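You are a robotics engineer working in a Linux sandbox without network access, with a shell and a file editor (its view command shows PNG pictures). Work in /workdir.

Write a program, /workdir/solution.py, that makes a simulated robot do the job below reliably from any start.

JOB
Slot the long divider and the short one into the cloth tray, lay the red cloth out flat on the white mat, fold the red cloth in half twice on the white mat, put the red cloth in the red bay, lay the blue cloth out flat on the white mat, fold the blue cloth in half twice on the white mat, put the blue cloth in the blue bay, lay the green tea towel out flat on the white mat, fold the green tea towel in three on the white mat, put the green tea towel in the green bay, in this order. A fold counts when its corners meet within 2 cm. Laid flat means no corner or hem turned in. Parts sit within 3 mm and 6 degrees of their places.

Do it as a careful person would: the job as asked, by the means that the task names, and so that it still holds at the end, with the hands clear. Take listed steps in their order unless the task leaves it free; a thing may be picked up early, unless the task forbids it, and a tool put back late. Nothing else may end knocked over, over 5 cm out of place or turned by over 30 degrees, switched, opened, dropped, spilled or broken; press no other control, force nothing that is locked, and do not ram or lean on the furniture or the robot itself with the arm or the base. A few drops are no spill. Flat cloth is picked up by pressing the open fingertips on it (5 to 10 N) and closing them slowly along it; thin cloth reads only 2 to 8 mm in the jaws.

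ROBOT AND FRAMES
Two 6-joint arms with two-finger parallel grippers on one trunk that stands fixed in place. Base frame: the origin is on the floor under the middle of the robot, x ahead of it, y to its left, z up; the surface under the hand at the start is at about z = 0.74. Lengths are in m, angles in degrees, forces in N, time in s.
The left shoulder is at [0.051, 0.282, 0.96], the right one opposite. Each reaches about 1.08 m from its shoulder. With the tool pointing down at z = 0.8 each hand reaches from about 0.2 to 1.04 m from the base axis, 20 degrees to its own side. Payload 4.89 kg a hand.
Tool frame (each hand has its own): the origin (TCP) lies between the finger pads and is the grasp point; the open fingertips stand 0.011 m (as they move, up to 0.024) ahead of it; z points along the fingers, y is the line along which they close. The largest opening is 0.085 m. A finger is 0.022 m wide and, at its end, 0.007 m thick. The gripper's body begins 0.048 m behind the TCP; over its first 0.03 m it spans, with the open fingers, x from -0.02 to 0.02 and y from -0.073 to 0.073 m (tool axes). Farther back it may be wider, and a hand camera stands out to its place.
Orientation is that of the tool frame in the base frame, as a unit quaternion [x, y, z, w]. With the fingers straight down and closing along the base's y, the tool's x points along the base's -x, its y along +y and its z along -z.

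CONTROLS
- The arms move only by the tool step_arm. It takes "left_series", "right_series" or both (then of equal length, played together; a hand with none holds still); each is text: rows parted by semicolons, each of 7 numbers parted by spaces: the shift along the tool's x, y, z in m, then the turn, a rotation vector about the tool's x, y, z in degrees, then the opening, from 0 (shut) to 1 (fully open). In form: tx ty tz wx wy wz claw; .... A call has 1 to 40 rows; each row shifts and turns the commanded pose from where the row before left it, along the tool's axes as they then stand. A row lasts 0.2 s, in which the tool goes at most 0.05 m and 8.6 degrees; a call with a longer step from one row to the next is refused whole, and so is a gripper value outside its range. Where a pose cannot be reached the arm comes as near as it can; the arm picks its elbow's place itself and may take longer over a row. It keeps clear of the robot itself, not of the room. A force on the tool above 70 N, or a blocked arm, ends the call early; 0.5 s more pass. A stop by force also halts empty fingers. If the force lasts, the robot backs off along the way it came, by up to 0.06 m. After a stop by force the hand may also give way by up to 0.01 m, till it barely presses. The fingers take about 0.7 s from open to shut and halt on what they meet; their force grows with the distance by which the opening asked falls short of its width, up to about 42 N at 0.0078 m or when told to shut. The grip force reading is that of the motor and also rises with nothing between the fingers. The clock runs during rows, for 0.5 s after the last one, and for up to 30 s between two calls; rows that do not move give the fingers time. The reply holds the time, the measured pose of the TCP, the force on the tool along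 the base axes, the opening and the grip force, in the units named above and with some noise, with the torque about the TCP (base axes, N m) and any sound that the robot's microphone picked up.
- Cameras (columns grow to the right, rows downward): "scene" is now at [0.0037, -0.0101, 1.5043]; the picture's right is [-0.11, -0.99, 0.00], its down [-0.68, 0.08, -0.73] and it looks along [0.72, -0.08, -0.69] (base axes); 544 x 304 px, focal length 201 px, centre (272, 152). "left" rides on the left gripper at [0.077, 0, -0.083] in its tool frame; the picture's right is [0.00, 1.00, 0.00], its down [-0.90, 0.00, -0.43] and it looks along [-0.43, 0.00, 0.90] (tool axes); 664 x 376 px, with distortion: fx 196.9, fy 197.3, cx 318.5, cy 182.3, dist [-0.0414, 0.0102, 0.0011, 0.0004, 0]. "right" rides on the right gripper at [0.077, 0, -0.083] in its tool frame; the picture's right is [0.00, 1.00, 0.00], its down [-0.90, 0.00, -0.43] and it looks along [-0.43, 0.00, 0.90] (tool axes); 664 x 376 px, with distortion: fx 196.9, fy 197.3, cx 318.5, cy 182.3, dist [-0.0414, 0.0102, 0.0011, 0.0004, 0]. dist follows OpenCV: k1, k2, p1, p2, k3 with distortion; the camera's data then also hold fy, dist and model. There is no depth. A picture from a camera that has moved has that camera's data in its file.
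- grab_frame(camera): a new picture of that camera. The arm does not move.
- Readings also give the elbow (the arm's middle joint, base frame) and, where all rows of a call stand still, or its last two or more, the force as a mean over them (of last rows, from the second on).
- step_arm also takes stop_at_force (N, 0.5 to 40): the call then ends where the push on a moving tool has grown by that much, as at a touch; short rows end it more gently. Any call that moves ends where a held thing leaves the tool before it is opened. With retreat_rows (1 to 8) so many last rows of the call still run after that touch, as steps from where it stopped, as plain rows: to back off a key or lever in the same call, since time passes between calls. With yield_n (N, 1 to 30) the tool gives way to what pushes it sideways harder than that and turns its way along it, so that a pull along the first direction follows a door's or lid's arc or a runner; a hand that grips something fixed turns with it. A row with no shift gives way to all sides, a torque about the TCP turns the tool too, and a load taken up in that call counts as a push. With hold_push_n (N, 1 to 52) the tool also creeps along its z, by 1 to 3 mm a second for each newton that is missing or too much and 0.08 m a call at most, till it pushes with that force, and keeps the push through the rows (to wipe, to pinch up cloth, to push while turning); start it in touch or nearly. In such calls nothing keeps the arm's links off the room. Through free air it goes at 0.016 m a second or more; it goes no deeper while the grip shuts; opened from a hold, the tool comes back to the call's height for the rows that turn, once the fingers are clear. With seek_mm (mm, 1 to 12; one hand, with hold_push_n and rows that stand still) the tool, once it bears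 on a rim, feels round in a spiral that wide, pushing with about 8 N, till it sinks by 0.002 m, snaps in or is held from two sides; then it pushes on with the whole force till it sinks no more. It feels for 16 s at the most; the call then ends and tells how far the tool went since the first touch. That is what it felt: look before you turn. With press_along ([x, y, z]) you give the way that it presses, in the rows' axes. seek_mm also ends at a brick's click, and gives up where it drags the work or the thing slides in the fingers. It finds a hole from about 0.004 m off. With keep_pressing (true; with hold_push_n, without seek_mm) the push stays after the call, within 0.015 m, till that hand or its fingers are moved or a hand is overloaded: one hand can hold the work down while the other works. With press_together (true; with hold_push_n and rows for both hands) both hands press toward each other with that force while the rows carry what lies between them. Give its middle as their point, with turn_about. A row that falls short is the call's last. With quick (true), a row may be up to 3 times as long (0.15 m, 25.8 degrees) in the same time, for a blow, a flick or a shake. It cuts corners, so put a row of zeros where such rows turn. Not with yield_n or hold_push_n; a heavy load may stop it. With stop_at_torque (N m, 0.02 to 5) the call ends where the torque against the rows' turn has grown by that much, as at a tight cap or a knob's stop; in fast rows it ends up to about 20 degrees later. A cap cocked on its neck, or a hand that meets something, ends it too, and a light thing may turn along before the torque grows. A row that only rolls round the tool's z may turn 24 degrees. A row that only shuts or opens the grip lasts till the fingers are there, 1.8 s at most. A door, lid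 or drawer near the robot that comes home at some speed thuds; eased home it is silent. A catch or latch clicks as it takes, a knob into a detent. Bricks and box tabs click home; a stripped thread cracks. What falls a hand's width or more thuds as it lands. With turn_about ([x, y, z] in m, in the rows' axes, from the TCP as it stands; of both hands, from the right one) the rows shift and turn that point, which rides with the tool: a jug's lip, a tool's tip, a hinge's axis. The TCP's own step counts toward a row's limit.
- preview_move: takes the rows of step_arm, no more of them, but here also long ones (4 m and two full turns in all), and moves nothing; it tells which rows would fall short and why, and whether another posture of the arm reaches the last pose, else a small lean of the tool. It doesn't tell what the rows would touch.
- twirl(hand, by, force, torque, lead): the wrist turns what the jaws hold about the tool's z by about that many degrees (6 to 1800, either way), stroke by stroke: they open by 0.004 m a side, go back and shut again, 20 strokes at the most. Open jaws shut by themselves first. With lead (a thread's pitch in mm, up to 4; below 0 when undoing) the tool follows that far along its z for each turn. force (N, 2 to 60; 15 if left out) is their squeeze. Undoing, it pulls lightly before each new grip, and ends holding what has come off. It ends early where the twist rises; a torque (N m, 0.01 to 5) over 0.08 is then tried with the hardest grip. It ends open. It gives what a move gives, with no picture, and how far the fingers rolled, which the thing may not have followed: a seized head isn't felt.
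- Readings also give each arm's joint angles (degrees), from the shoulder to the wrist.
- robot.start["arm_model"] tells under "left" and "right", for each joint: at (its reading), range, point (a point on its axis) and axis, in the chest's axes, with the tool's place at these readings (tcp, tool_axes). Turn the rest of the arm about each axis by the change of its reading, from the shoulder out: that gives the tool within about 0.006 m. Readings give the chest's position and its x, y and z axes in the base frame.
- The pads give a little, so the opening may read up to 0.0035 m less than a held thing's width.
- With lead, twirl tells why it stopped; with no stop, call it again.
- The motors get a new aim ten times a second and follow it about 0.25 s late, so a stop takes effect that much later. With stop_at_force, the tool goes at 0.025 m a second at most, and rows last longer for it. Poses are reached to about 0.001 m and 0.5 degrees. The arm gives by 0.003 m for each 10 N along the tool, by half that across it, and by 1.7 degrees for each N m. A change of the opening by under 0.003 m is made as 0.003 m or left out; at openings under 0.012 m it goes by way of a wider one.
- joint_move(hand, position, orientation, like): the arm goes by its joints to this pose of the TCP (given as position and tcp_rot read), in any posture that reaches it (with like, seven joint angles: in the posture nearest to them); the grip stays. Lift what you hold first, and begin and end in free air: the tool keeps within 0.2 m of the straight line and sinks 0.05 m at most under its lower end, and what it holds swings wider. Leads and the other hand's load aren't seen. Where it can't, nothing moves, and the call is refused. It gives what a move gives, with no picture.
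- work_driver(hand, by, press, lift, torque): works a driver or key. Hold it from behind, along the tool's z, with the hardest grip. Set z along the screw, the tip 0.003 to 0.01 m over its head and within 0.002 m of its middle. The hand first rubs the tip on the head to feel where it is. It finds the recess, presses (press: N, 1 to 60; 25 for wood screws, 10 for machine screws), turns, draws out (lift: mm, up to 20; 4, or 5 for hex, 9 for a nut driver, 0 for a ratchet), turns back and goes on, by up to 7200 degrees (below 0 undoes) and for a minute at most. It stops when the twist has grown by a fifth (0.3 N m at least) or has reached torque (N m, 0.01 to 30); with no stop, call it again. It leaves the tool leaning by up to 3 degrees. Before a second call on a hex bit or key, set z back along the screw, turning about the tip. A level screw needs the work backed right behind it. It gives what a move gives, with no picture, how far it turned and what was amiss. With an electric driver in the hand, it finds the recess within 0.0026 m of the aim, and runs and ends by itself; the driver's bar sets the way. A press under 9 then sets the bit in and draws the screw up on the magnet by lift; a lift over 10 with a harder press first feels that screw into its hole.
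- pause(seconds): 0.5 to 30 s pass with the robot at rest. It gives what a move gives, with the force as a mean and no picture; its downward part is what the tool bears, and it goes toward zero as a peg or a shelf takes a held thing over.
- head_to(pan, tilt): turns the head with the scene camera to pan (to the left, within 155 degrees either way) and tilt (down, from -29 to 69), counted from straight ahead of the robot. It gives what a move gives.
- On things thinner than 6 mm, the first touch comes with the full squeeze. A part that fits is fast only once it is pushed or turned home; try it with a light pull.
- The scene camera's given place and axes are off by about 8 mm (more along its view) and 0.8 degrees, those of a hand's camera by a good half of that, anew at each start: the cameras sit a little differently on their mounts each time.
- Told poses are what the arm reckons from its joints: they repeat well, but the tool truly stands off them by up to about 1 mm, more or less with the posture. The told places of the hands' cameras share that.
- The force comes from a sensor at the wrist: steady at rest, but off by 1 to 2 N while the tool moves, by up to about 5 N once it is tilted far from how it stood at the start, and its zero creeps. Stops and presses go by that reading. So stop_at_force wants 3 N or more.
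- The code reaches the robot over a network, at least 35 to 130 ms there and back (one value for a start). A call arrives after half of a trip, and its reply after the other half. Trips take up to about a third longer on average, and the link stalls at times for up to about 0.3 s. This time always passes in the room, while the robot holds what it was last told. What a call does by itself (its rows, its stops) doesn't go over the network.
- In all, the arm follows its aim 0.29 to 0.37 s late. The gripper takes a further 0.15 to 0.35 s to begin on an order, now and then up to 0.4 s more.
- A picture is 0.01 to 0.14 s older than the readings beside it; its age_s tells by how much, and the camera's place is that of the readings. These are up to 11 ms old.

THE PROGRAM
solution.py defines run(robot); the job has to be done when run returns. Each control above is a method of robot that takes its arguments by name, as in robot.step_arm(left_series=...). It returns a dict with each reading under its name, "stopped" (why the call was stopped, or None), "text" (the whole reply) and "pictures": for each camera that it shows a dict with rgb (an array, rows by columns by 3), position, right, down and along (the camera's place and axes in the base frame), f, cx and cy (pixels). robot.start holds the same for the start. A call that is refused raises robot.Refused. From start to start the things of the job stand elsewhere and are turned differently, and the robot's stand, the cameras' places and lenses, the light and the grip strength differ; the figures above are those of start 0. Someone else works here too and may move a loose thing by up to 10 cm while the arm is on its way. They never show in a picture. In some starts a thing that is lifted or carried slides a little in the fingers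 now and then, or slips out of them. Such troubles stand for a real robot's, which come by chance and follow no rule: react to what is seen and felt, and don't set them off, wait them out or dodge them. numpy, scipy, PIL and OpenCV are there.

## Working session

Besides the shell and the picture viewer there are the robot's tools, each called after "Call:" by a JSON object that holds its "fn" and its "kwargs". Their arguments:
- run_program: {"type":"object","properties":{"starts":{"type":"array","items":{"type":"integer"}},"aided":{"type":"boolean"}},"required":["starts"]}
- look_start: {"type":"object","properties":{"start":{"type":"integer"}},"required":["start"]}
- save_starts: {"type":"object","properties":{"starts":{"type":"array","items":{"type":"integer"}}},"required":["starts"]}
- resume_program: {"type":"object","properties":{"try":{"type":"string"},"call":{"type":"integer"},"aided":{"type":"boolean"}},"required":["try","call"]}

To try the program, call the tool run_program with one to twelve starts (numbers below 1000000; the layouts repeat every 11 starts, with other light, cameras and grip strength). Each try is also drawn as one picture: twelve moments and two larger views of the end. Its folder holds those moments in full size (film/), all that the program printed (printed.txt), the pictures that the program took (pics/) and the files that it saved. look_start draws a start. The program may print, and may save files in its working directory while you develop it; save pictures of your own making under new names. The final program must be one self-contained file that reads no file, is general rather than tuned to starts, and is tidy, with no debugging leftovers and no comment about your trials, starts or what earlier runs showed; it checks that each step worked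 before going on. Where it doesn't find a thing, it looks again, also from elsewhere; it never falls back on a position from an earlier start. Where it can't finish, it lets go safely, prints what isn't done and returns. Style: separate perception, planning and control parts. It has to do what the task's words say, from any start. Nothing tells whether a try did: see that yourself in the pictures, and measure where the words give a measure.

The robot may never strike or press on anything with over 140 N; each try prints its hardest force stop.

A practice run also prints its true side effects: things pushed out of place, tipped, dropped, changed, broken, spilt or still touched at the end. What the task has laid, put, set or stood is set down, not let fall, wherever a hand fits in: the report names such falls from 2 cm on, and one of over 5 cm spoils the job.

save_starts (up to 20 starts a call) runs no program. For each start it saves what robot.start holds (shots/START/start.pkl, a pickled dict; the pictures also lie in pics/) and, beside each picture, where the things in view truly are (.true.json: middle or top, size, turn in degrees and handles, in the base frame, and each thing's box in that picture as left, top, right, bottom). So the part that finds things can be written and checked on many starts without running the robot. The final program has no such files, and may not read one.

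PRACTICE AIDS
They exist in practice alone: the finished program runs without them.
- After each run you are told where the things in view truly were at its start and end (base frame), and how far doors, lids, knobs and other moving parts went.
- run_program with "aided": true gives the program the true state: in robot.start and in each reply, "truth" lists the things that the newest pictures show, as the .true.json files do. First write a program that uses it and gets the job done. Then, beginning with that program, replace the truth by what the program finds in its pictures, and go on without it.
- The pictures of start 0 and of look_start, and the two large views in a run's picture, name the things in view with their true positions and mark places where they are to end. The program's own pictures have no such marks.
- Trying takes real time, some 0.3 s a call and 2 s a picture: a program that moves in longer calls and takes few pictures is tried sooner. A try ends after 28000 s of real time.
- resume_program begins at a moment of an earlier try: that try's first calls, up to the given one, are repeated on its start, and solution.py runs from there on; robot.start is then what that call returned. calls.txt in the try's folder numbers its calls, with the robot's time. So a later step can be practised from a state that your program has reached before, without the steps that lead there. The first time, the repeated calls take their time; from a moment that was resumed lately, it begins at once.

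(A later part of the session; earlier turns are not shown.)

Call:
{"fn": "run_program", "kwargs": {"starts": [0,2,3,4,5,7,8,9,10,20], "aided": true}}

```text
start 0: the program ran to its end; ended at 407 s after 172 calls; force stops 0; side effects: none; picture: runs/041_start0/film.png
truly, at the start (base frame, m): long divider middle [1.071, 0.129, 0.765], turned 50.0 degrees; short divider middle [0.936, 0.209, 0.771], turned -85.0 degrees; red cloth middle [0.74, 0.204, 0.755], its own corners [[0.727, 0.285, 0.741], [0.707, 0.188, 0.753], [0.7, 0.096, 0.743], [0.718, 0.15, 0.743]], 27% lying open; white mat top [0.74, -0.08, 0.742], turned -90.0 degrees; red bay top [0.692, -0.37, 0.744], turned -90.0 degrees; blue cloth middle [0.834, 0.211, 0.757], its own corners [[0.847, 0.188, 0.741], [0.799, 0.135, 0.75], [0.886, 0.243, 0.766], [0.883, 0.247, 0.741]], 18% lying open; blue bay top [0.692, -0.53, 0.744], turned -90.0 degrees; green tea towel middle [0.708, 0.374, 0.757], its own corners [[0.766, 0.448, 0.751], [0.744, 0.371, 0.741], [0.687, 0.29, 0.745], [0.659, 0.414, 0.741]], 21% lying open; green bay top [0.851, -0.45, 0.744], turned -90.0 degrees; divider stand middle [0.958, 0.21, 0.751], turned -85.0 degrees; cloth tray middle [0.77, -0.45, 0.757], turned -90.0 degrees; red tape gun middle [0.764, 0.554, 0.769], turned 10.0 degrees
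truly, at the end (base frame, m): long divider middle [1.071, 0.129, 0.765], turned 50.0 degrees; short divider middle [0.936, 0.209, 0.771], turned -85.0 degrees; red cloth middle [0.725, 0.256, 0.758], its own corners [[0.714, 0.289, 0.741], [0.715, 0.2, 0.758], [0.685, 0.14, 0.742], [0.697, 0.324, 0.741]], 24% lying open; white mat top [0.74, -0.08, 0.742], turned -90.0 degrees; red bay top [0.692, -0.37, 0.744], turned -90.0 degrees; blue cloth middle [0.74, 0.404, 0.76], its own corners [[0.686, 0.416, 0.754], [0.736, 0.336, 0.741], [0.814, 0.418, 0.761], [0.756, 0.444, 0.741]], 20% lying open; blue bay top [0.692, -0.53, 0.744], turned -90.0 degrees; green tea towel middle [0.857, -0.45, 0.748], its own corners [[0.906, -0.571, 0.754], [0.898, -0.351, 0.746], [0.797, -0.333, 0.751], [0.821, -0.573, 0.748]], 35% lying open; green bay top [0.851, -0.45, 0.744], turned -90.0 degrees; cloth tray middle [0.77, -0.45, 0.757], turned -90.0 degrees; red tape gun middle [0.764, 0.554, 0.769], turned 10.0 degrees
truly, parts that move: brown carton right wall turns from 90 (shut) to 0 (open) degrees: 2 at the start, 2 to 2 on the way, 2 at the end; brown carton right bottom flap turns from 90 (shut) to 0 (open) degrees: -0 at the start, -0 to -0 on the way, -0 at the end; brown carton back wall turns from 90 (shut) to 0 (open) degrees: 178 at the start, 178 to 178 on the way, 178 at the end; brown carton right top flap turns from 90 (shut) to 0 (open) degrees: -0 at the start, -0 to -0 on the way, -0 at the end; brown carton back bottom flap turns from 90 (shut) to 0 (open) degrees: 0 at the start, 0 to 0 on the way, 0 at the end; brown carton back top flap turns from 90 (shut) to 0 (open) degrees: 0 at the start, 0 to 0 on the way, 0 at the end

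start 2: the program ran to its end; ended at 495 s after 208 calls; force stops 0; side effects: none; picture: runs/041_start2/film.png
truly, at the start (base frame, m): long divider middle [1.031, 0.042, 0.771], turned -63.0 degrees; short divider middle [0.992, 0.022, 0.771], turned -63.0 degrees; red cloth middle [0.696, 0.089, 0.758], its own corners [[0.679, 0.156, 0.741], [0.662, 0.058, 0.741], [0.71, -0.012, 0.743], [0.782, 0.037, 0.743]], 29% lying open; white mat top [0.74, -0.18, 0.742], turned -90.0 degrees; red bay top [0.692, -0.47, 0.744], turned -90.0 degrees; blue cloth middle [0.811, 0.104, 0.759], its own corners [[0.837, 0.093, 0.741], [0.747, 0.033, 0.741], [0.911, 0.165, 0.741], [0.812, 0.191, 0.741]], 33% lying open; blue bay top [0.692, -0.63, 0.744], turned -90.0 degrees; green tea towel middle [0.708, 0.274, 0.757], its own corners [[0.766, 0.348, 0.751], [0.744, 0.271, 0.741], [0.687, 0.19, 0.745], [0.659, 0.314, 0.741]], 21% lying open; green bay top [0.851, -0.55, 0.744], turned -90.0 degrees; red tape gun middle [0.764, 0.454, 0.769], turned 10.0 degrees; divider stand middle [1.011, 0.032, 0.751], turned -63.0 degrees; cloth tray middle [0.77, -0.55, 0.757], turned -90.0 degrees
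truly, at the end (base frame, m): long divider middle [1.031, 0.042, 0.771], turned -63.0 degrees; short divider middle [0.992, 0.022, 0.771], turned -63.0 degrees; red cloth middle [0.688, 0.178, 0.759], its own corners [[0.678, 0.158, 0.741], [0.661, 0.091, 0.764], [0.694, 0.117, 0.741], [0.75, 0.181, 0.741]], 26% lying open; white mat top [0.74, -0.18, 0.742], turned -90.0 degrees; red bay top [0.692, -0.47, 0.744], turned -90.0 degrees; blue cloth middle [0.734, 0.282, 0.755], its own corners [[0.742, 0.293, 0.742], [0.704, 0.253, 0.748], [0.795, 0.22, 0.741], [0.768, 0.202, 0.741]], 26% lying open; blue bay top [0.692, -0.63, 0.744], turned -90.0 degrees; green tea towel middle [0.854, -0.549, 0.749], its own corners [[0.8, -0.433, 0.749], [0.824, -0.674, 0.753], [0.904, -0.658, 0.748], [0.892, -0.441, 0.747]], 36% lying open; green bay top [0.851, -0.55, 0.744], turned -90.0 degrees; cloth tray middle [0.77, -0.55, 0.757], turned -90.0 degrees; red tape gun middle [0.764, 0.454, 0.769], turned 10.0 degrees; brown carton right bottom flap middle [0.648, 0.65, 0.746], turned to -0.0 degrees (shut 90.0, open 0.0); brown carton back bottom flap middle [0.644, 0.68, 0.753], turned to 0.0 degrees (shut 90.0, open 0.0)
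truly, parts that move: brown carton right bottom flap turns from 90 (shut) to 0 (open) degrees: -0 at the start, -0 to -0 on the way, -0 at the end; brown carton back bottom flap turns from 90 (shut) to 0 (open) degrees: 0 at the start, 0 to 0 on the way, 0 at the end; brown carton right wall turns from 90 (shut) to 0 (open) degrees: 2 at the start, 2 to 2 on the way, 2 at the end; brown carton back wall turns from 90 (shut) to 0 (open) degrees: 178 at the start, 178 to 178 on the way, 178 at the end; brown carton right top flap turns from 90 (shut) to 0 (open) degrees: -0 at the start, -0 to -0 on the way, -0 at the end; brown carton back top flap turns from 90 (shut) to 0 (open) degrees: 0 at the start, 0 to 0 on the way, 0 at the end

start 3: the program ran to its end; ended at 554 s after 236 calls; force stops 0; side effects: none; picture: runs/041_start3/film.png
truly, at the start (base frame, m): long divider middle [1.009, 0.194, 0.771], turned -65.0 degrees; short divider middle [0.969, 0.175, 0.771], turned -65.0 degrees; red cloth middle [0.712, 0.169, 0.758], its own corners [[0.68, 0.255, 0.741], [0.686, 0.144, 0.749], [0.688, 0.086, 0.743], [0.794, 0.113, 0.741]], 29% lying open; white mat top [0.74, -0.08, 0.742], turned -90.0 degrees; red bay top [0.692, -0.37, 0.744], turned -90.0 degrees; blue cloth middle [0.818, 0.21, 0.755], its own corners [[0.849, 0.194, 0.741], [0.799, 0.12, 0.764], [0.832, 0.149, 0.747], [0.861, 0.31, 0.741]], 31% lying open; blue bay top [0.692, -0.53, 0.744], turned -90.0 degrees; green tea towel middle [0.708, 0.374, 0.757], its own corners [[0.766, 0.448, 0.751], [0.744, 0.371, 0.741], [0.687, 0.29, 0.745], [0.659, 0.414, 0.741]], 21% lying open; red tape gun middle [0.764, 0.554, 0.769], turned 10.0 degrees
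truly, at the end (base frame, m): long divider middle [1.009, 0.194, 0.771], turned -65.0 degrees; short divider middle [0.969, 0.175, 0.771], turned -65.0 degrees; red cloth middle [0.707, 0.266, 0.762], its own corners [[0.668, 0.297, 0.756], [0.68, 0.206, 0.746], [0.679, 0.223, 0.76], [0.708, 0.191, 0.742]], 19% lying open; white mat top [0.74, -0.08, 0.742], turned -90.0 degrees; red bay top [0.692, -0.37, 0.744], turned -90.0 degrees; blue cloth middle [0.74, 0.399, 0.758], its own corners [[0.762, 0.38, 0.744], [0.711, 0.337, 0.741], [0.784, 0.339, 0.747], [0.769, 0.356, 0.743]], 23% lying open; blue bay top [0.692, -0.53, 0.744], turned -90.0 degrees; green tea towel middle [0.855, -0.45, 0.749], its own corners [[0.81, -0.576, 0.748], [0.796, -0.338, 0.758], [0.904, -0.325, 0.756], [0.89, -0.548, 0.76]], 34% lying open; green bay top [0.851, -0.45, 0.744], turned -90.0 degrees; cloth tray middle [0.77, -0.45, 0.757], turned -90.0 degrees; red tape gun middle [0.764, 0.554, 0.769], turned 10.0 degrees
truly, parts that move: brown carton right wall turns from 90 (shut) to 0 (open) degrees: 2 at the start, 2 to 2 on the way, 2 at the end; brown carton right bottom flap turns from 90 (shut) to 0 (open) degrees: -0 at the start, -0 to -0 on the way, -0 at the end; brown carton back wall turns from 90 (shut) to 0 (open) degrees: 178 at the start, 178 to 178 on the way, 178 at the end; brown carton right top flap turns from 90 (shut) to 0 (open) degrees: -0 at the start, -0 to -0 on the way, -0 at the end; brown carton back bottom flap turns from 90 (shut) to 0 (open) degrees: 0 at the start, 0 to 0 on the way, 0 at the end; brown carton back top flap turns from 90 (shut) to 0 (open) degrees: 0 at the start, 0 to 0 on the way, 0 at the end

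start 4: the program ran to its end; ended at 794 s after 320 calls; force stops 0; side effects: none; picture: runs/041_start4/film.png
truly, at the start (base frame, m): long divider middle [0.964, 0.29, 0.765], turned -94.0 degrees; short divider middle [1.058, 0.19, 0.771], turned -108.0 degrees; red cloth middle [0.724, 0.211, 0.756], its own corners [[0.654, 0.31, 0.741], [0.669, 0.197, 0.744], [0.707, 0.13, 0.743], [0.776, 0.168, 0.741]], 29% lying open; white mat top [0.74, -0.03, 0.742], turned -90.0 degrees; red bay top [0.692, -0.32, 0.744], turned -90.0 degrees; blue cloth middle [0.834, 0.261, 0.757], its own corners [[0.847, 0.238, 0.741], [0.8, 0.185, 0.749], [0.885, 0.293, 0.766], [0.883, 0.297, 0.741]], 18% lying open; blue bay top [0.692, -0.48, 0.744], turned -90.0 degrees; green tea towel middle [0.668, 0.404, 0.755], its own corners [[0.723, 0.518, 0.741], [0.706, 0.408, 0.741], [0.713, 0.331, 0.745], [0.593, 0.381, 0.741]], 30% lying open; green bay top [0.851, -0.4, 0.744], turned -90.0 degrees; red tape gun middle [0.764, 0.604, 0.769], turned 10.0 degrees; cloth tray middle [0.77, -0.4, 0.757], turned -90.0 degrees
truly, at the end (base frame, m): long divider middle [0.964, 0.29, 0.765], turned -94.0 degrees; short divider middle [1.058, 0.19, 0.771], turned -108.0 degrees; red cloth middle [0.722, 0.334, 0.76], its own corners [[0.648, 0.377, 0.741], [0.724, 0.282, 0.741], [0.691, 0.282, 0.761], [0.729, 0.295, 0.742]], 21% lying open; white mat top [0.74, -0.03, 0.742], turned -90.0 degrees; red bay top [0.692, -0.32, 0.744], turned -90.0 degrees; blue cloth middle [0.751, 0.456, 0.76], its own corners [[0.718, 0.479, 0.749], [0.711, 0.409, 0.741], [0.819, 0.468, 0.745], [0.766, 0.497, 0.741]], 22% lying open; blue bay top [0.692, -0.48, 0.744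], turned -90.0 degrees; green tea towel middle [0.779, 0.096, 0.75], its own corners [[0.828, 0.19, 0.745], [0.647, 0.129, 0.743], [0.742, 0.203, 0.745], [0.767, -0.012, 0.743]], 40% lying open; green bay top [0.851, -0.4, 0.744], turned -90.0 degrees; cloth tray middle [0.77, -0.4, 0.757], turned -90.0 degrees
truly, parts that move: brown carton right bottom flap turns from 90 (shut) to 0 (open) degrees: -0 at the start, -0 to -0 on the way, -0 at the end; brown carton right wall turns from 90 (shut) to 0 (open) degrees: 2 at the start, 2 to 2 on the way, 2 at the end; brown carton back bottom flap turns from 90 (shut) to 0 (open) degrees: 0 at the start, 0 to 0 on the way, 0 at the end; brown carton back wall turns from 90 (shut) to 0 (open) degrees: 178 at the start, 178 to 178 on the way, 178 at the end; brown carton right top flap turns from 90 (shut) to 0 (open) degrees: -0 at the start, -0 to -0 on the way, -0 at the end; brown carton back top flap turns from 90 (shut) to 0 (open) degrees: 0 at the start, 0 to 0 on the way, 0 at the end

start 5: the program ran to its end; ended at 753 s after 309 calls; force stops 0; side effects: none; picture: runs/041_start5/film.png
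truly, at the start (base frame, m): long divider middle [0.984, 0.158, 0.771], turned -92.0 degrees; short divider middle [0.94, 0.16, 0.771], turned -92.0 degrees; red cloth middle [0.719, 0.172, 0.759], its own corners [[0.639, 0.229, 0.741], [0.685, 0.151, 0.741], [0.685, 0.099, 0.743], [0.734, 0.131, 0.786]], 20% lying open; white mat top [0.74, -0.08, 0.742], turned -90.0 degrees; red bay top [0.692, -0.37, 0.744], turned -90.0 degrees; blue cloth middle [0.825, 0.197, 0.759], its own corners [[0.859, 0.17, 0.741], [0.796, 0.126, 0.741], [0.876, 0.153, 0.771], [0.856, 0.305, 0.741]], 31% lying open; blue bay top [0.692, -0.53, 0.744], turned -90.0 degrees; green tea towel middle [0.745, 0.355, 0.757], its own corners [[0.807, 0.461, 0.741], [0.788, 0.353, 0.741], [0.783, 0.287, 0.743], [0.66, 0.357, 0.741]], 28% lying open; green bay top [0.851, -0.45, 0.744], turned -90.0 degrees; red tape gun middle [0.764, 0.554, 0.769], turned 10.0 degrees; cloth tray middle [0.77, -0.45, 0.757], turned -90.0 degrees; divider stand middle [0.962, 0.159, 0.751], turned -92.0 degrees
truly, at the end (base frame, m): long divider middle [0.984, 0.158, 0.771], turned -92.0 degrees; short divider middle [0.94, 0.16, 0.771], turned -92.0 degrees; red cloth middle [0.7, 0.249, 0.758], its own corners [[0.619, 0.265, 0.741], [0.69, 0.188, 0.741], [0.655, 0.24, 0.776], [0.706, 0.255, 0.792]], 17% lying open; white mat top [0.74, -0.08, 0.742], turned -90.0 degrees; red bay top [0.692, -0.37, 0.744], turned -90.0 degrees; blue cloth middle [0.725, 0.408, 0.759], its own corners [[0.766, 0.387, 0.748], [0.746, 0.352, 0.741], [0.762, 0.388, 0.741], [0.721, 0.438, 0.757]], 20% lying open; blue bay top [0.692, -0.53, 0.744], turned -90.0 degrees; green tea towel middle [0.855, -0.457, 0.748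], its own corners [[0.907, -0.576, 0.752], [0.893, -0.347, 0.747], [0.8, -0.34, 0.753], [0.819, -0.581, 0.752]], 36% lying open; green bay top [0.851, -0.45, 0.744], turned -90.0 degrees; cloth tray middle [0.77, -0.45, 0.757], turned -90.0 degrees; red tape gun middle [0.764, 0.554, 0.769], turned 10.0 degrees
truly, parts that move: brown carton right bottom flap turns from 90 (shut) to 0 (open) degrees: -0 at the start, -0 to -0 on the way, -0 at the end; brown carton right wall turns from 90 (shut) to 0 (open) degrees: 2 at the start, 2 to 2 on the way, 2 at the end; brown carton back bottom flap turns from 90 (shut) to 0 (open) degrees: 0 at the start, 0 to 0 on the way, 0 at the end; brown carton right top flap turns from 90 (shut) to 0 (open) degrees: -0 at the start, -0 to -0 on the way, -0 at the end; brown carton back wall turns from 90 (shut) to 0 (open) degrees: 178 at the start, 178 to 178 on the way, 178 at the end; brown carton back top flap turns from 90 (shut) to 0 (open) degrees: 0 at the start, 0 to 0 on the way, 0 at the end

start 7: the program ran to its end; ended at 735 s after 304 calls; force stops 0; side effects: none; picture: runs/041_start7/film.png
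truly, at the start (base frame, m): long divider middle [1.073, 0.195, 0.765], turned 78.0 degrees; short divider middle [0.93, 0.202, 0.771], turned -92.0 degrees; red cloth middle [0.732, 0.199, 0.759], its own corners [[0.698, 0.301, 0.741], [0.682, 0.187, 0.745], [0.708, 0.09, 0.743], [0.753, 0.208, 0.795]], 26% lying open; white mat top [0.74, -0.08, 0.742], turned -90.0 degrees; red bay top [0.692, -0.37, 0.744], turned -90.0 degrees; blue cloth middle [0.834, 0.211, 0.757], its own corners [[0.847, 0.188, 0.741], [0.799, 0.135, 0.75], [0.885, 0.243, 0.766], [0.883, 0.247, 0.741]], 18% lying open; blue bay top [0.692, -0.53, 0.744], turned -90.0 degrees; green tea towel middle [0.708, 0.374, 0.757], its own corners [[0.766, 0.448, 0.751], [0.744, 0.371, 0.741], [0.686, 0.29, 0.748], [0.659, 0.414, 0.741]], 21% lying open; green bay top [0.851, -0.45, 0.744], turned -90.0 degrees
truly, at the end (base frame, m): long divider middle [1.073, 0.195, 0.765], turned 78.0 degrees; short divider middle [0.93, 0.202, 0.771], turned -92.0 degrees; red cloth middle [0.715, 0.285, 0.761], its own corners [[0.655, 0.306, 0.741], [0.65, 0.29, 0.741], [0.708, 0.21, 0.748], [0.719, 0.211, 0.757]], 18% lying open; white mat top [0.74, -0.08, 0.742], turned -90.0 degrees; red bay top [0.692, -0.37, 0.744], turned -90.0 degrees; blue cloth middle [0.723, 0.411, 0.758], its own corners [[0.668, 0.426, 0.753], [0.694, 0.367, 0.759], [0.792, 0.413, 0.756], [0.723, 0.402, 0.741]], 22% lying open; blue bay top [0.692, -0.53, 0.744], turned -90.0 degrees; green tea towel middle [0.854, -0.452, 0.749], its own corners [[0.908, -0.573, 0.756], [0.9, -0.33, 0.755], [0.792, -0.338, 0.759], [0.82, -0.58, 0.751]], 34% lying open; green bay top [0.851, -0.45, 0.744], turned -90.0 degrees; cloth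 tray middle [0.77, -0.45, 0.757], turned -90.0 degrees; red tape gun middle [0.764, 0.554, 0.769], turned 10.0 degrees
truly, parts that move: brown carton right wall turns from 90 (shut) to 0 (open) degrees: 2 at the start, 2 to 2 on the way, 2 at the end; brown carton right bottom flap turns from 90 (shut) to 0 (open) degrees: -0 at the start, -0 to -0 on the way, -0 at the end; brown carton back wall turns from 90 (shut) to 0 (open) degrees: 178 at the start, 178 to 178 on the way, 178 at the end; brown carton right top flap turns from 90 (shut) to 0 (open) degrees: -0 at the start, -0 to -0 on the way, -0 at the end; brown carton back bottom flap turns from 90 (shut) to 0 (open) degrees: 0 at the start, 0 to 0 on the way, 0 at the end; brown carton back top flap turns from 90 (shut) to 0 (open) degrees: 0 at the start, 0 to 0 on the way, 0 at the end

start 8: the program ran to its end; ended at 558 s after 235 calls; force stops 0; side effects: none; picture: runs/041_start8/film.png
truly, at the start (base frame, m): long divider middle [1.109, 0.263, 0.765], turned -86.0 degrees; short divider middle [0.933, 0.28, 0.771], turned -90.0 degrees; red cloth middle [0.724, 0.215, 0.757], its own corners [[0.718, 0.293, 0.741], [0.666, 0.246, 0.746], [0.695, 0.102, 0.743], [0.747, 0.192, 0.786]], 32% lying open; white mat top [0.74, -0.03, 0.742], turned -90.0 degrees; red bay top [0.692, -0.32, 0.744], turned -90.0 degrees; blue cloth middle [0.834, 0.261, 0.757], its own corners [[0.847, 0.238, 0.741], [0.799, 0.185, 0.75], [0.886, 0.293, 0.766], [0.883, 0.297, 0.741]], 18% lying open; blue bay top [0.692, -0.48, 0.744], turned -90.0 degrees; green tea towel middle [0.651, 0.398, 0.754], its own corners [[0.726, 0.495, 0.741], [0.696, 0.396, 0.741], [0.686, 0.339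, 0.741], [0.591, 0.402, 0.741]], 31% lying open; green bay top [0.851, -0.4, 0.744], turned -90.0 degrees
truly, at the end (base frame, m): long divider middle [1.109, 0.263, 0.765], turned -86.0 degrees; short divider middle [0.933, 0.28, 0.771], turned -90.0 degrees; red cloth middle [0.713, 0.318, 0.761], its own corners [[0.695, 0.301, 0.742], [0.666, 0.258, 0.749], [0.74, 0.266, 0.782], [0.738, 0.381, 0.755]], 23% lying open; white mat top [0.74, -0.03, 0.742], turned -90.0 degrees; red bay top [0.692, -0.32, 0.744], turned -90.0 degrees; blue cloth middle [0.741, 0.456, 0.757], its own corners [[0.687, 0.426, 0.748], [0.718, 0.39, 0.746], [0.813, 0.482, 0.746], [0.735, 0.478, 0.741]], 23% lying open; blue bay top [0.692, -0.48, 0.744], turned -90.0 degrees; green tea towel middle [0.853, -0.401, 0.748], its own corners [[0.899, -0.277, 0.759], [0.885, -0.507, 0.754], [0.801, -0.529, 0.756], [0.802, -0.297, 0.754]], 34% lying open; green bay top [0.851, -0.4, 0.744], turned -90.0 degrees; cloth tray middle [0.77, -0.4, 0.757], turned -90.0 degrees
truly, parts that move: brown carton right bottom flap turns from 90 (shut) to 0 (open) degrees: -0 at the start, -0 to -0 on the way, -0 at the end; brown carton right wall turns from 90 (shut) to 0 (open) degrees: 2 at the start, 2 to 2 on the way, 2 at the end; brown carton back bottom flap turns from 90 (shut) to 0 (open) degrees: 0 at the start, 0 to 0 on the way, 0 at the end; brown carton back wall turns from 90 (shut) to 0 (open) degrees: 178 at the start, 178 to 178 on the way, 178 at the end; brown carton right top flap turns from 90 (shut) to 0 (open) degrees: -0 at the start, -0 to -0 on the way, -0 at the end; brown carton back top flap turns from 90 (shut) to 0 (open) degrees: 0 at the start, 0 to 0 on the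 way, 0 at the end

start 9: the program ran to its end; ended at 803 s after 301 calls; force stops 1, the hardest at 72 N; side effects: none; picture: runs/041_start9/film.png
truly, at the start (base frame, m): long divider middle [0.978, -0.108, 0.771], turned -81.0 degrees; short divider middle [0.935, -0.114, 0.771], turned -81.0 degrees; red cloth middle [0.714, -0.136, 0.758], its own corners [[0.706, -0.046, 0.741], [0.668, -0.136, 0.743], [0.642, -0.228, 0.745], [0.762, -0.203, 0.755]], 32% lying open; white mat top [0.74, -0.38, 0.742], turned -90.0 degrees; red bay top [0.692, -0.67, 0.744], turned -90.0 degrees; blue cloth middle [0.808, -0.114, 0.756], its own corners [[0.84, -0.118, 0.742], [0.772, -0.189, 0.741], [0.868, -0.154, 0.746], [0.822, 0.001, 0.741]], 29% lying open; blue bay top [0.692, -0.83, 0.744], turned -90.0 degrees; green tea towel middle [0.708, 0.074, 0.757], its own corners [[0.766, 0.148, 0.751], [0.744, 0.071, 0.741], [0.687, -0.01, 0.745], [0.659, 0.114, 0.741]], 21% lying open; green bay top [0.851, -0.75, 0.744], turned -90.0 degrees; red tape gun middle [0.764, 0.254, 0.769], turned 10.0 degrees
truly, at the end (base frame, m): long divider middle [0.978, -0.108, 0.771], turned -81.0 degrees; short divider middle [0.935, -0.114, 0.771], turned -81.0 degrees; red cloth middle [0.698, -0.023, 0.756], its own corners [[0.695, -0.021, 0.741], [0.738, -0.071, 0.745], [0.644, -0.103, 0.741], [0.728, -0.071, 0.745]], 21% lying open; white mat top [0.74, -0.38, 0.742], turned -90.0 degrees; red bay top [0.692, -0.67, 0.744], turned -90.0 degrees; blue cloth middle [0.688, 0.059, 0.767], its own corners [[0.715, 0.039, 0.756], [0.645, -0.019, 0.769], [0.766, 0.027, 0.754], [0.665, 0.08, 0.742]], 26% lying open; blue bay top [0.692, -0.83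, 0.744], turned -90.0 degrees; green tea towel middle [0.67, -0.371, 0.744], its own corners [[0.776, -0.205, 0.764], [0.571, -0.215, 0.741], [0.554, -0.543, 0.735], [0.779, -0.52, 0.743]], 92% lying open; green bay top [0.851, -0.75, 0.744], turned -90.0 degrees; cloth tray middle [0.77, -0.75, 0.757], turned -90.0 degrees; divider stand middle [0.957, -0.111, 0.751], turned -81.0 degrees
truly, parts that move: brown carton right bottom flap turns from 90 (shut) to 0 (open) degrees: -0 at the start, -0 to -0 on the way, -0 at the end; brown carton back bottom flap turns from 90 (shut) to 0 (open) degrees: 0 at the start, 0 to 0 on the way, 0 at the end; brown carton right wall turns from 90 (shut) to 0 (open) degrees: 2 at the start, 2 to 2 on the way, 2 at the end; brown carton back wall turns from 90 (shut) to 0 (open) degrees: 178 at the start, 178 to 178 on the way, 178 at the end; brown carton front bottom flap turns from 90 (shut) to 0 (open) degrees: 0 at the start, 0 to 0 on the way, 0 at the end; brown carton left bottom flap turns from 90 (shut) to 0 (open) degrees: 0 at the start, 0 to 0 on the way, 0 at the end; brown carton back top flap turns from 90 (shut) to 0 (open) degrees: 0 at the start, 0 to 0 on the way, 0 at the end; brown carton right top flap turns from 90 (shut) to 0 (open) degrees: -0 at the start, -0 to -0 on the way, -0 at the end

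start 10: the program ran to its end; ended at 463 s after 198 calls; force stops 0; side effects: none; picture: runs/041_start10/film.png
truly, at the start (base frame, m): long divider middle [1.098, 0.28, 0.765], turned -104.0 degrees; short divider middle [0.93, 0.21, 0.771], turned -93.0 degrees; red cloth middle [0.737, 0.203, 0.758], its own corners [[0.707, 0.264, 0.741], [0.702, 0.155, 0.751], [0.731, 0.088, 0.743], [0.716, 0.186, 0.781]], 25% lying open; white mat top [0.74, -0.08, 0.742], turned -90.0 degrees; red bay top [0.692, -0.37, 0.744], turned -90.0 degrees; blue cloth middle [0.834, 0.211, 0.757], its own corners [[0.847, 0.188, 0.741], [0.799, 0.135, 0.75], [0.886, 0.243, 0.766], [0.883, 0.247, 0.741]], 18% lying open; blue bay top [0.692, -0.53, 0.744], turned -90.0 degrees; green tea towel middle [0.708, 0.374, 0.757], its own corners [[0.766, 0.448, 0.751], [0.744, 0.371, 0.741], [0.687, 0.29, 0.745], [0.659, 0.414, 0.741]], 21% lying open; green bay top [0.851, -0.45, 0.744], turned -90.0 degrees
truly, at the end (base frame, m): long divider middle [1.098, 0.28, 0.765], turned -104.0 degrees; short divider middle [0.93, 0.21, 0.771], turned -93.0 degrees; red cloth middle [0.715, 0.276, 0.761], its own corners [[0.691, 0.264, 0.741], [0.686, 0.188, 0.763], [0.73, 0.218, 0.769], [0.708, 0.337, 0.776]], 22% lying open; white mat top [0.74, -0.08, 0.742], turned -90.0 degrees; red bay top [0.692, -0.37, 0.744], turned -90.0 degrees; blue cloth middle [0.756, 0.41, 0.755], its own corners [[0.75, 0.405, 0.741], [0.768, 0.341, 0.746], [0.82, 0.437, 0.752], [0.772, 0.466, 0.741]], 25% lying open; blue bay top [0.692, -0.53, 0.744], turned -90.0 degrees; green tea towel middle [0.856, -0.452, 0.748], its own corners [[0.805, -0.332, 0.758], [0.813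, -0.574, 0.75], [0.905, -0.571, 0.76], [0.894, -0.348, 0.746]], 35% lying open; green bay top [0.851, -0.45, 0.744], turned -90.0 degrees; cloth tray middle [0.77, -0.45, 0.757], turned -90.0 degrees; red tape gun middle [0.764, 0.554, 0.769], turned 10.0 degrees
truly, parts that move: brown carton right wall turns from 90 (shut) to 0 (open) degrees: 2 at the start, 2 to 2 on the way, 2 at the end; brown carton right bottom flap turns from 90 (shut) to 0 (open) degrees: -0 at the start, -0 to -0 on the way, -0 at the end; brown carton right top flap turns from 90 (shut) to 0 (open) degrees: -0 at the start, -0 to -0 on the way, -0 at the end; brown carton back wall turns from 90 (shut) to 0 (open) degrees: 178 at the start, 178 to 178 on the way, 178 at the end; brown carton back bottom flap turns from 90 (shut) to 0 (open) degrees: 0 at the start, 0 to 0 on the way, 0 at the end; brown carton back top flap turns from 90 (shut) to 0 (open) degrees: 0 at the start, 0 to 0 on the way, 0 at the end

start 20: the program ran to its end; ended at 821 s after 334 calls; force stops 0; side effects: none; picture: runs/041_start20/film.png
truly, at the start (base frame, m): long divider middle [0.978, -0.108, 0.771], turned -81.0 degrees; short divider middle [0.935, -0.114, 0.771], turned -81.0 degrees; red cloth middle [0.714, -0.136, 0.758], its own corners [[0.706, -0.046, 0.741], [0.668, -0.136, 0.743], [0.642, -0.228, 0.745], [0.762, -0.203, 0.755]], 32% lying open; white mat top [0.74, -0.38, 0.742], turned -90.0 degrees; red bay top [0.692, -0.67, 0.744], turned -90.0 degrees; blue cloth middle [0.808, -0.114, 0.756], its own corners [[0.84, -0.118, 0.742], [0.772, -0.189, 0.741], [0.868, -0.154, 0.746], [0.822, 0.001, 0.741]], 29% lying open; blue bay top [0.692,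 -0.83, 0.744], turned -90.0 degrees; green tea towel middle [0.708, 0.074, 0.757], its own corners [[0.766, 0.148, 0.751], [0.744, 0.071, 0.741], [0.687, -0.01, 0.745], [0.659, 0.114, 0.741]], 21% lying open; green bay top [0.851, -0.75, 0.744], turned -90.0 degrees; red tape gun middle [0.764, 0.254, 0.769], turned 10.0 degrees; cloth tray middle [0.77, -0.75, 0.757], turned -90.0 degrees
truly, at the end (base frame, m): long divider middle [0.978, -0.108, 0.771], turned -81.0 degrees; short divider middle [0.935, -0.114, 0.771], turned -81.0 degrees; red cloth middle [0.658, 0.006, 0.754], its own corners [[0.614, 0.103, 0.75], [0.603, 0.085, 0.743], [0.631, -0.126, 0.741], [0.722, -0.033, 0.743]], 36% lying open; white mat top [0.74, -0.38, 0.742], turned -90.0 degrees; red bay top [0.692, -0.67, 0.744], turned -90.0 degrees; blue cloth middle [0.764, 0.029, 0.757], its own corners [[0.845, -0.036, 0.741], [0.704, 0.041, 0.741], [0.785, 0.067, 0.756], [0.765, 0.077, 0.741]], 25% lying open; blue bay top [0.692, -0.83, 0.744], turned -90.0 degrees; green tea towel middle [0.716, -0.342, 0.743], its own corners [[0.888, -0.224, 0.743], [0.878, -0.457, 0.754], [0.551, -0.458, 0.721], [0.556, -0.234, 0.744]], 92% lying open; green bay top [0.851, -0.75, 0.744], turned -90.0 degrees; divider stand middle [0.957, -0.111, 0.751], turned -81.0 degrees; cloth tray middle [0.77, -0.75, 0.757], turned -90.0 degrees
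truly, parts that move: brown carton right bottom flap turns from 90 (shut) to 0 (open) degrees: -0 at the start, -0 to -0 on the way, -0 at the end; brown carton back bottom flap turns from 90 (shut) to 0 (open) degrees: 0 at the start, 0 to 0 on the way, 0 at the end; brown carton right wall turns from 90 (shut) to 0 (open) degrees: 2 at the start, 2 to 2 on the way, 2 at the end; brown carton back wall turns from 90 (shut) to 0 (open) degrees: 178 at the start, 178 to 178 on the way, 178 at the end; brown carton front bottom flap turns from 90 (shut) to 0 (open) degrees: 0 at the start, 0 to 0 on the way, 0 at the end; brown carton left bottom flap turns from 90 (shut) to 0 (open) degrees: 0 at the start, 0 to 0 on the way, 0 at the end; brown carton back top flap turns from 90 (shut) to 0 (open) degrees: 0 at the start, 0 to 0 on the way, 0 at the end; brown carton right top flap turns from 90 (shut) to 0 (open) degrees: -0 at the start, -0 to -0 on the way, -0 at the end
```

```bash
cd /workdir; for d in $(ls -d runs/041_start* | sort -V); do echo "== $d"; grep -E "FLAT|RES|SCOOP|BAY|SETBACK|DONE|Error|TimeUp|PLAN slide|force" $d/log.txt | awk '/FLAT/{f=1} f' | cut -c1-170; done
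```

```text
== runs/041_start0
  FLAT green 6 []
  PLAN slide ['left', 'right'] 89 [714, -40]
  SCOOP 1 [2.3, 1.7] ok
  PLAN slide ['right'] -179 [680, -38]
  SCOOP 1 [2.3, 1.7] ok
  RES L3 green 149 sides [225, 104, 227, 105]  [6 2 z13] [12 20 z2] [-2 4 z7] [3 16 z9] box [247, 113]
  PLAN slide ['left'] -91 [663, -34]
  RES L3 green 158 sides [220, 104, 224, 106]  [5 5 z11] [10 26 z-1] [1 8 z-15] [2 19 z9] box [251, 113]
  SCOOP 3 [3.3] ok
  BAY green True at [5, -3] box [258, 121] 1 area 1.06 true [220, 103, 241, 85] z [12, 4, 9, 6] top 25 tray err [-1, 2]
  RES bay green 172 sides [220, 103, 241, 85]  [13 7 z12] [16 31 z4] [5 10 z9] [23 7 z6] box [258, 121]
  DONE green 8 T780
== runs/041_start2
  FLAT green 10 []
  PLAN slide ['left', 'right'] 88 [717, -140]
  SCOOP 1 [2.4, 1.9] ok
  PLAN slide ['right'] -179 [680, -139]
  SCOOP 1 [1.9, 1.7] ok
  RES L3 green 186 sides [241, 91, 226, 94]  [9 1 z12] [22 6 z8] [8 10 z5] [19 12 z3] box [248, 121]
  PLAN slide ['right'] -90 [665, -135]
  RES L3 green 194 sides [237, 91, 220, 93]  [9 3 z-11] [21 8 z9] [8 12 z5] [19 16 z-12] box [248, 120]
  SCOOP 3 [3.1] ok
  BAY green True at [1, 0] box [254, 121] 1 area 1.04 true [242, 82, 217, 92] z [7, 11, 6, 5] top 20 tray err [0, 1]
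  RES bay green 208 sides [242, 82, 217, 92]  [10 11 z7] [30 2 z11] [11 16 z6] [19 20 z5] box [254, 121]
  DONE green 12 T967
== runs/041_start3
  FLAT green 12 []
  PLAN slide ['left', 'right'] 94 [716, -42]
  PLAN slide ['left', 'right'] 1 [716, -39]
  PLAN slide ['left', 'right'] 1 [716, -39]
  SCOOP 1 [1.9, 1.5] ok
  PLAN slide ['right'] 179 [680, -38]
  SCOOP 1 [2.3, 1.5] ok
  RES L3 green 214 sides [232, 104, 222, 91]  [0 12 z10] [5 6 z17] [6 4 z11] [24 25 z16] box [250, 114]
  PLAN slide ['left'] -90 [665, -39]
  RES L3 green 222 sides [235, 104, 220, 91]  [0 16 z10] [5 1 z-7] [5 2 z-13] [23 31 z16] box [252, 114]
  SCOOP 3 [3.4] ok
  BAY green True at [3, -2] box [258, 121] 1 area 1.06 true [239, 109, 223, 86] z [6, 16, 14, 18] top 25 tray err [0, 0]
  RES bay green 236 sides [238, 109, 223, 85]  [14 4 z6] [3 16 z16] [11 4 z14] [27 31 z18] box [258, 121]
  DONE green 14 T990
== runs/041_start4
== runs/041_start5
  FLAT green 18 []
  PLAN slide ['left', 'right'] 89 [717, -42]
  SCOOP 1 [2.0, 2.0] ok
  PLAN slide ['right'] -179 [680, -45]
  PLAN slide ['right'] -3 [680, -51]
  SCOOP 1 [1.5, 2.0] ok
  RES L3 green 286 sides [232, 94, 239, 101]  [10 -2 z12] [15 15 z2] [10 3 z12] [7 4 z7] box [245, 118]
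  PLAN slide ['left'] -89 [662, -50]
  RES L3 green 295 sides [225, 93, 237, 100]  [4 4 z10] [15 17 z-9] [9 2 z-10] [13 7 z7] box [246, 116]
  SCOOP 3 [3.3] ok
  BAY green True at [3, -9] box [253, 120] 1 area 1.06 true [229, 93, 242, 88] z [10, 5, 11, 10] top 18 tray err [-1, -1]
  RES bay green 309 sides [229, 93, 242, 88]  [8 8 z10] [18 16 z5] [9 7 z11] [25 5 z10] box [253, 120]
  DONE green 20 T1332
== runs/041_start7
  FLAT green 21 []
  PLAN slide ['left', 'right'] 92 [716, -39]
  SCOOP 1 [2.1, 2.5] ok
  PLAN slide ['right'] 180 [679, -39]
  SCOOP 1 [2.1, 2.1] ok
  RES L3 green 282 sides [222, 103, 242, 105]  [4 27 z11] [5 3 z13] [5 2 z16] [7 7 z13] box [251, 114]
  PLAN slide ['left'] -86 [666, -36]
  RES L3 green 290 sides [222, 103, 243, 105]  [3 31 z11] [6 3 z6] [1 2 z3] [4 10 z13] box [256, 110]
  SCOOP 3 [3.2] ok
  BAY green True at [3, -4] box [255, 117] 2 area 1.00 true [243, 108, 244, 88] z [14, 13, 17, 9] top 22 tray err [0, 1]
  RES bay green 304 sides [243, 108, 244, 88]  [10 5 z14] [8 7 z13] [1 11 z17] [19 2 z9] box [255, 117]
  DONE green 23 T1349
== runs/041_start8
  FLAT green 15 []
  PLAN slide ['left', 'right'] 90 [717, 10]
  SCOOP 1 [7.9, 6.3] ok
  PLAN slide ['left'] -180 [679, 9]
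  SCOOP 1 [2.0, 2.0] ok
  RES L3 green 213 sides [231, 91, 230, 86]  [16 6 z16] [23 14 z8] [2 2 z11] [14 20 z15] box [251, 115]
  PLAN slide ['left'] -93 [665, 9]
  RES L3 green 221 sides [233, 91, 233, 86]  [14 2 z8] [20 19 z8] [3 6 z10] [13 15 z4] box [254, 113]
  SCOOP 3 [3.3] ok
  BAY green True at [0, -2] box [257, 115] 1 area 1.02 true [230, 87, 232, 99] z [17, 12, 14, 12] top 22 tray err [-1, 0]
  RES bay green 235 sides [230, 87, 232, 99]  [6 4 z17] [26 24 z12] [5 4 z14] [11 21 z12] box [257, 115]
  DONE green 17 T1037
== runs/041_start9
== runs/041_start10
  FLAT green 9 []
  PLAN slide ['left', 'right'] 90 [718, -42]
  SCOOP 1 [1.9, 1.6] ok
  PLAN slide ['right'] -179 [680, -46]
  SCOOP 1 [1.6, 1.6] ok
  RES L3 green 176 sides [241, 94, 223, 86]  [18 6 z12] [13 4 z9] [10 5 z18] [16 24 z2] box [251, 117]
  PLAN slide ['left'] -99 [666, -52]
  RES L3 green 184 sides [242, 98, 223, 86]  [17 2 z1] [12 8 z9] [9 6 z15] [18 23 z-2] box [252, 119]
  SCOOP 3 [3.5] ok
  BAY green True at [4, -5] box [255, 120] 1 area 1.03 true [242, 93, 224, 91] z [16, 8, 18, 4] top 21 tray err [0, -1]
  RES bay green 198 sides [242, 92, 223, 90]  [13 5 z16] [15 8 z8] [13 9 z18] [19 23 z4] box [255, 120]
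  DONE green 11 T919
== runs/041_start20
  FLAT green 24 []
  PLAN slide ['left', 'right'] 93 [715, -342]
    if time.time()-_T0>CAP[0]: raise TimeUp
<run_path>.TimeUp
```

```bash
cd /workdir; cat dev/seq.py; for s in 0 2 3 8 10; do echo == $s; grep -E "VIEW|FLAT" runs/041_start$s/log.txt | awk '/FLAT/{f=1; print p} {p=$0} f' | cut -c1-150; ls runs/041_start$s/d*.png | tail -8 | xargs -n1 basename | tr '\n' ' '; echo; done
```

```text
# seq.py RUN SIZE COLS start:first:last ...   (drawn rounds)
import sys
exec(open('/workdir/dev/load.py').read())
run,size,cols=sys.argv[1],int(sys.argv[2]),int(sys.argv[3]); ims=[]
for a in sys.argv[4:]:
    s,i,j=map(int,a.split(':'))
    row=[cv2.resize(cv2.imread(f),(size,size),interpolation=cv2.INTER_AREA) for f in sorted(glob.glob(f'/workdir/runs/{run}_start{s}/d*.png'))[i:j]]
    ims+=row+[row[0]*0]*(-len(row)%cols)
cv2.imwrite('/workdir/v/a.png',tile(ims,cols))
== 0
  VIEW green 0.96 0.96 at [10, -4] box [343, 245] -89 true [229, 336, 236, 335] z [3, 16, 8, 16] top 16 T528
  FLAT green 6 []
  VIEW green 0.94 0.92 at [-19, 40] box [342, 242] -1 true [226, 337, 236, 327] z [-14, 10, 8, 15] top 15 T552
  VIEW green 0.64 0.64 at [32, 40] box [248, 228] -90 true [223, 123, 236, 111] z [11, 3, 7, 16] top 16 T588
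  VIEW green 0.62 0.61 at [-73, 38] box [248, 228] -89 true [223, 122, 231, 115] z [9, 3, 4, -20] top 15 T627
  VIEW green 0.33 0.32 at [-20, 43] box [247, 113] -90 true [225, 104, 227, 105] z [13, 2, 7, 9] top 25 T673
  VIEW green 0.33 0.32 at [-72, 45] box [251, 113] -1 true [220, 105, 225, 106] z [11, -1, -15, 9] top 24 T701
d0111.png d0118.png d0125.png d0133.png d0141.png d0149.png d0158.png d0172.png 
== 2
  VIEW green 0.96 0.98 at [10, 9] box [345, 247] -87 true [238, 334, 226, 324] z [8, 14, 8, 8] top 16 T730
  FLAT green 10 []
  VIEW green 0.96 0.95 at [-19, 41] box [340, 245] 0 true [238, 330, 223, 328] z [8, 14, -13, 2] top 16 T752
  VIEW green 0.63 0.64 at [36, 41] box [249, 226] 89 true [238, 98, 221, 121] z [8, 14, 6, 3] top 16 T791
  VIEW green 0.63 0.64 at [-76, 39] box [250, 225] -89 true [236, 99, 222, 123] z [-2, 8, 6, 3] top 13 T831
  VIEW green 0.34 0.35 at [-23, 45] box [248, 121] -90 true [241, 91, 226, 94] z [12, 8, 5, 3] top 20 T873
  VIEW green 0.34 0.33 at [-70, 46] box [248, 120] 0 true [238, 91, 221, 93] z [-11, 9, 5, -12] top 14 T896
d0147.png d0155.png d0162.png d0170.png d0178.png d0186.png d0194.png d0208.png 
== 3
  VIEW green 0.96 0.97 at [4, 3] box [346, 247] 87 true [241, 335, 223, 344] z [8, 1, 22, 1] top 24 T739
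  FLAT green 12 []
  VIEW green 0.96 0.96 at [-17, 41] box [343, 246] 0 true [239, 342, 233, 330] z [8, 1, 11, -22] top 13 T767
  VIEW green 0.96 0.96 at [-18, 41] box [342, 246] 1 true [239, 342, 232, 331] z [8, 1, 8, -22] top 10 T782
  VIEW green 0.96 0.95 at [-18, 41] box [340, 246] 1 true [239, 341, 234, 330] z [8, 1, 1, -22] top 9 T798
  VIEW green 0.64 0.65 at [35, 41] box [249, 227] -89 true [240, 109, 232, 115] z [8, 1, 9, 15] top 15 T837
  VIEW green 0.61 0.62 at [-73, 42] box [249, 220] 88 true [238, 106, 233, 112] z [-20, -21, 7, 15] top 15 T870
  VIEW green 0.33 0.33 at [-18, 40] box [250, 114] 90 true [232, 104, 222, 91] z [10, 17, 11, 16] top 21 T906
  VIEW green 0.33 0.32 at [-72, 42] box [252, 114] 0 true [236, 104, 222, 91] z [10, -7, -13, 16] top 20 T926
d0176.png d0183.png d0190.png d0198.png d0206.png d0214.png d0222.png d0236.png 
== 8
  VIEW green 1.0 0.99 at [-1, 1] box [346, 248] -90 true [244, 340, 234, 331] z [4, 1, 7, 1] top 9 T833
  FLAT green 15 []
  VIEW green 0.95 0.93 at [-13, 39] box [330, 245] 0 true [234, 321, 234, 323] z [-22, -25, 7, 1] top 9 T854
  VIEW green 0.64 0.65 at [35, 39] box [248, 228] -90 true [225, 127, 234, 102] z [11, 10, 8, 1] top 15 T884
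  VIEW green 0.62 0.62 at [-75, 37] box [249, 226] -87 true [227, 132, 232, 95] z [10, 10, -8, -17] top 15 T913
  VIEW green 0.33 0.33 at [-20, 39] box [251, 115] -86 true [231, 91, 230, 86] z [16, 8, 11, 15] top 18 T948
  VIEW green 0.32 0.32 at [-70, 39] box [254, 113] 1 true [233, 91, 233, 86] z [8, 8, 10, 4] top 18 T973
d0174.png d0182.png d0189.png d0197.png d0205.png d0213.png d0221.png d0235.png 
== 10
  VIEW green 0.98 0.97 at [0, -4] box [344, 243] -89 true [239, 341, 227, 322] z [6, 11, 1, 16] top 16 T676
  FLAT green 9 []
  VIEW green 0.94 0.93 at [-16, 37] box [338, 242] -1 true [238, 334, 230, 334] z [5, 11, -21, 1] top 13 T700
  VIEW green 0.63 0.63 at [38, 34] box [249, 224] 90 true [238, 109, 223, 117] z [5, 11, 14, 2] top 17 T737
  VIEW green 0.62 0.62 at [-75, 30] box [249, 223] -89 true [235, 114, 225, 117] z [4, -10, 14, 2] top 16 T773
  VIEW green 0.34 0.34 at [-2, 29] box [251, 117] -81 true [241, 95, 223, 87] z [12, 9, 18, 2] top 20 T814
  VIEW green 0.34 0.33 at [-69, 29] box [252, 119] 0 true [242, 98, 224, 86] z [1, 9, 15, -2] top 16 T843
d0138.png d0145.png d0152.png d0160.png d0168.png d0176.png d0184.png d0198.png 
```

```bash
cd /workdir; python dev/seq.py 041 250 8 0:-8:99 2:-8:99 3:-8:99 8:-8:99 10:-8:99
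```

```text
(no output)
```

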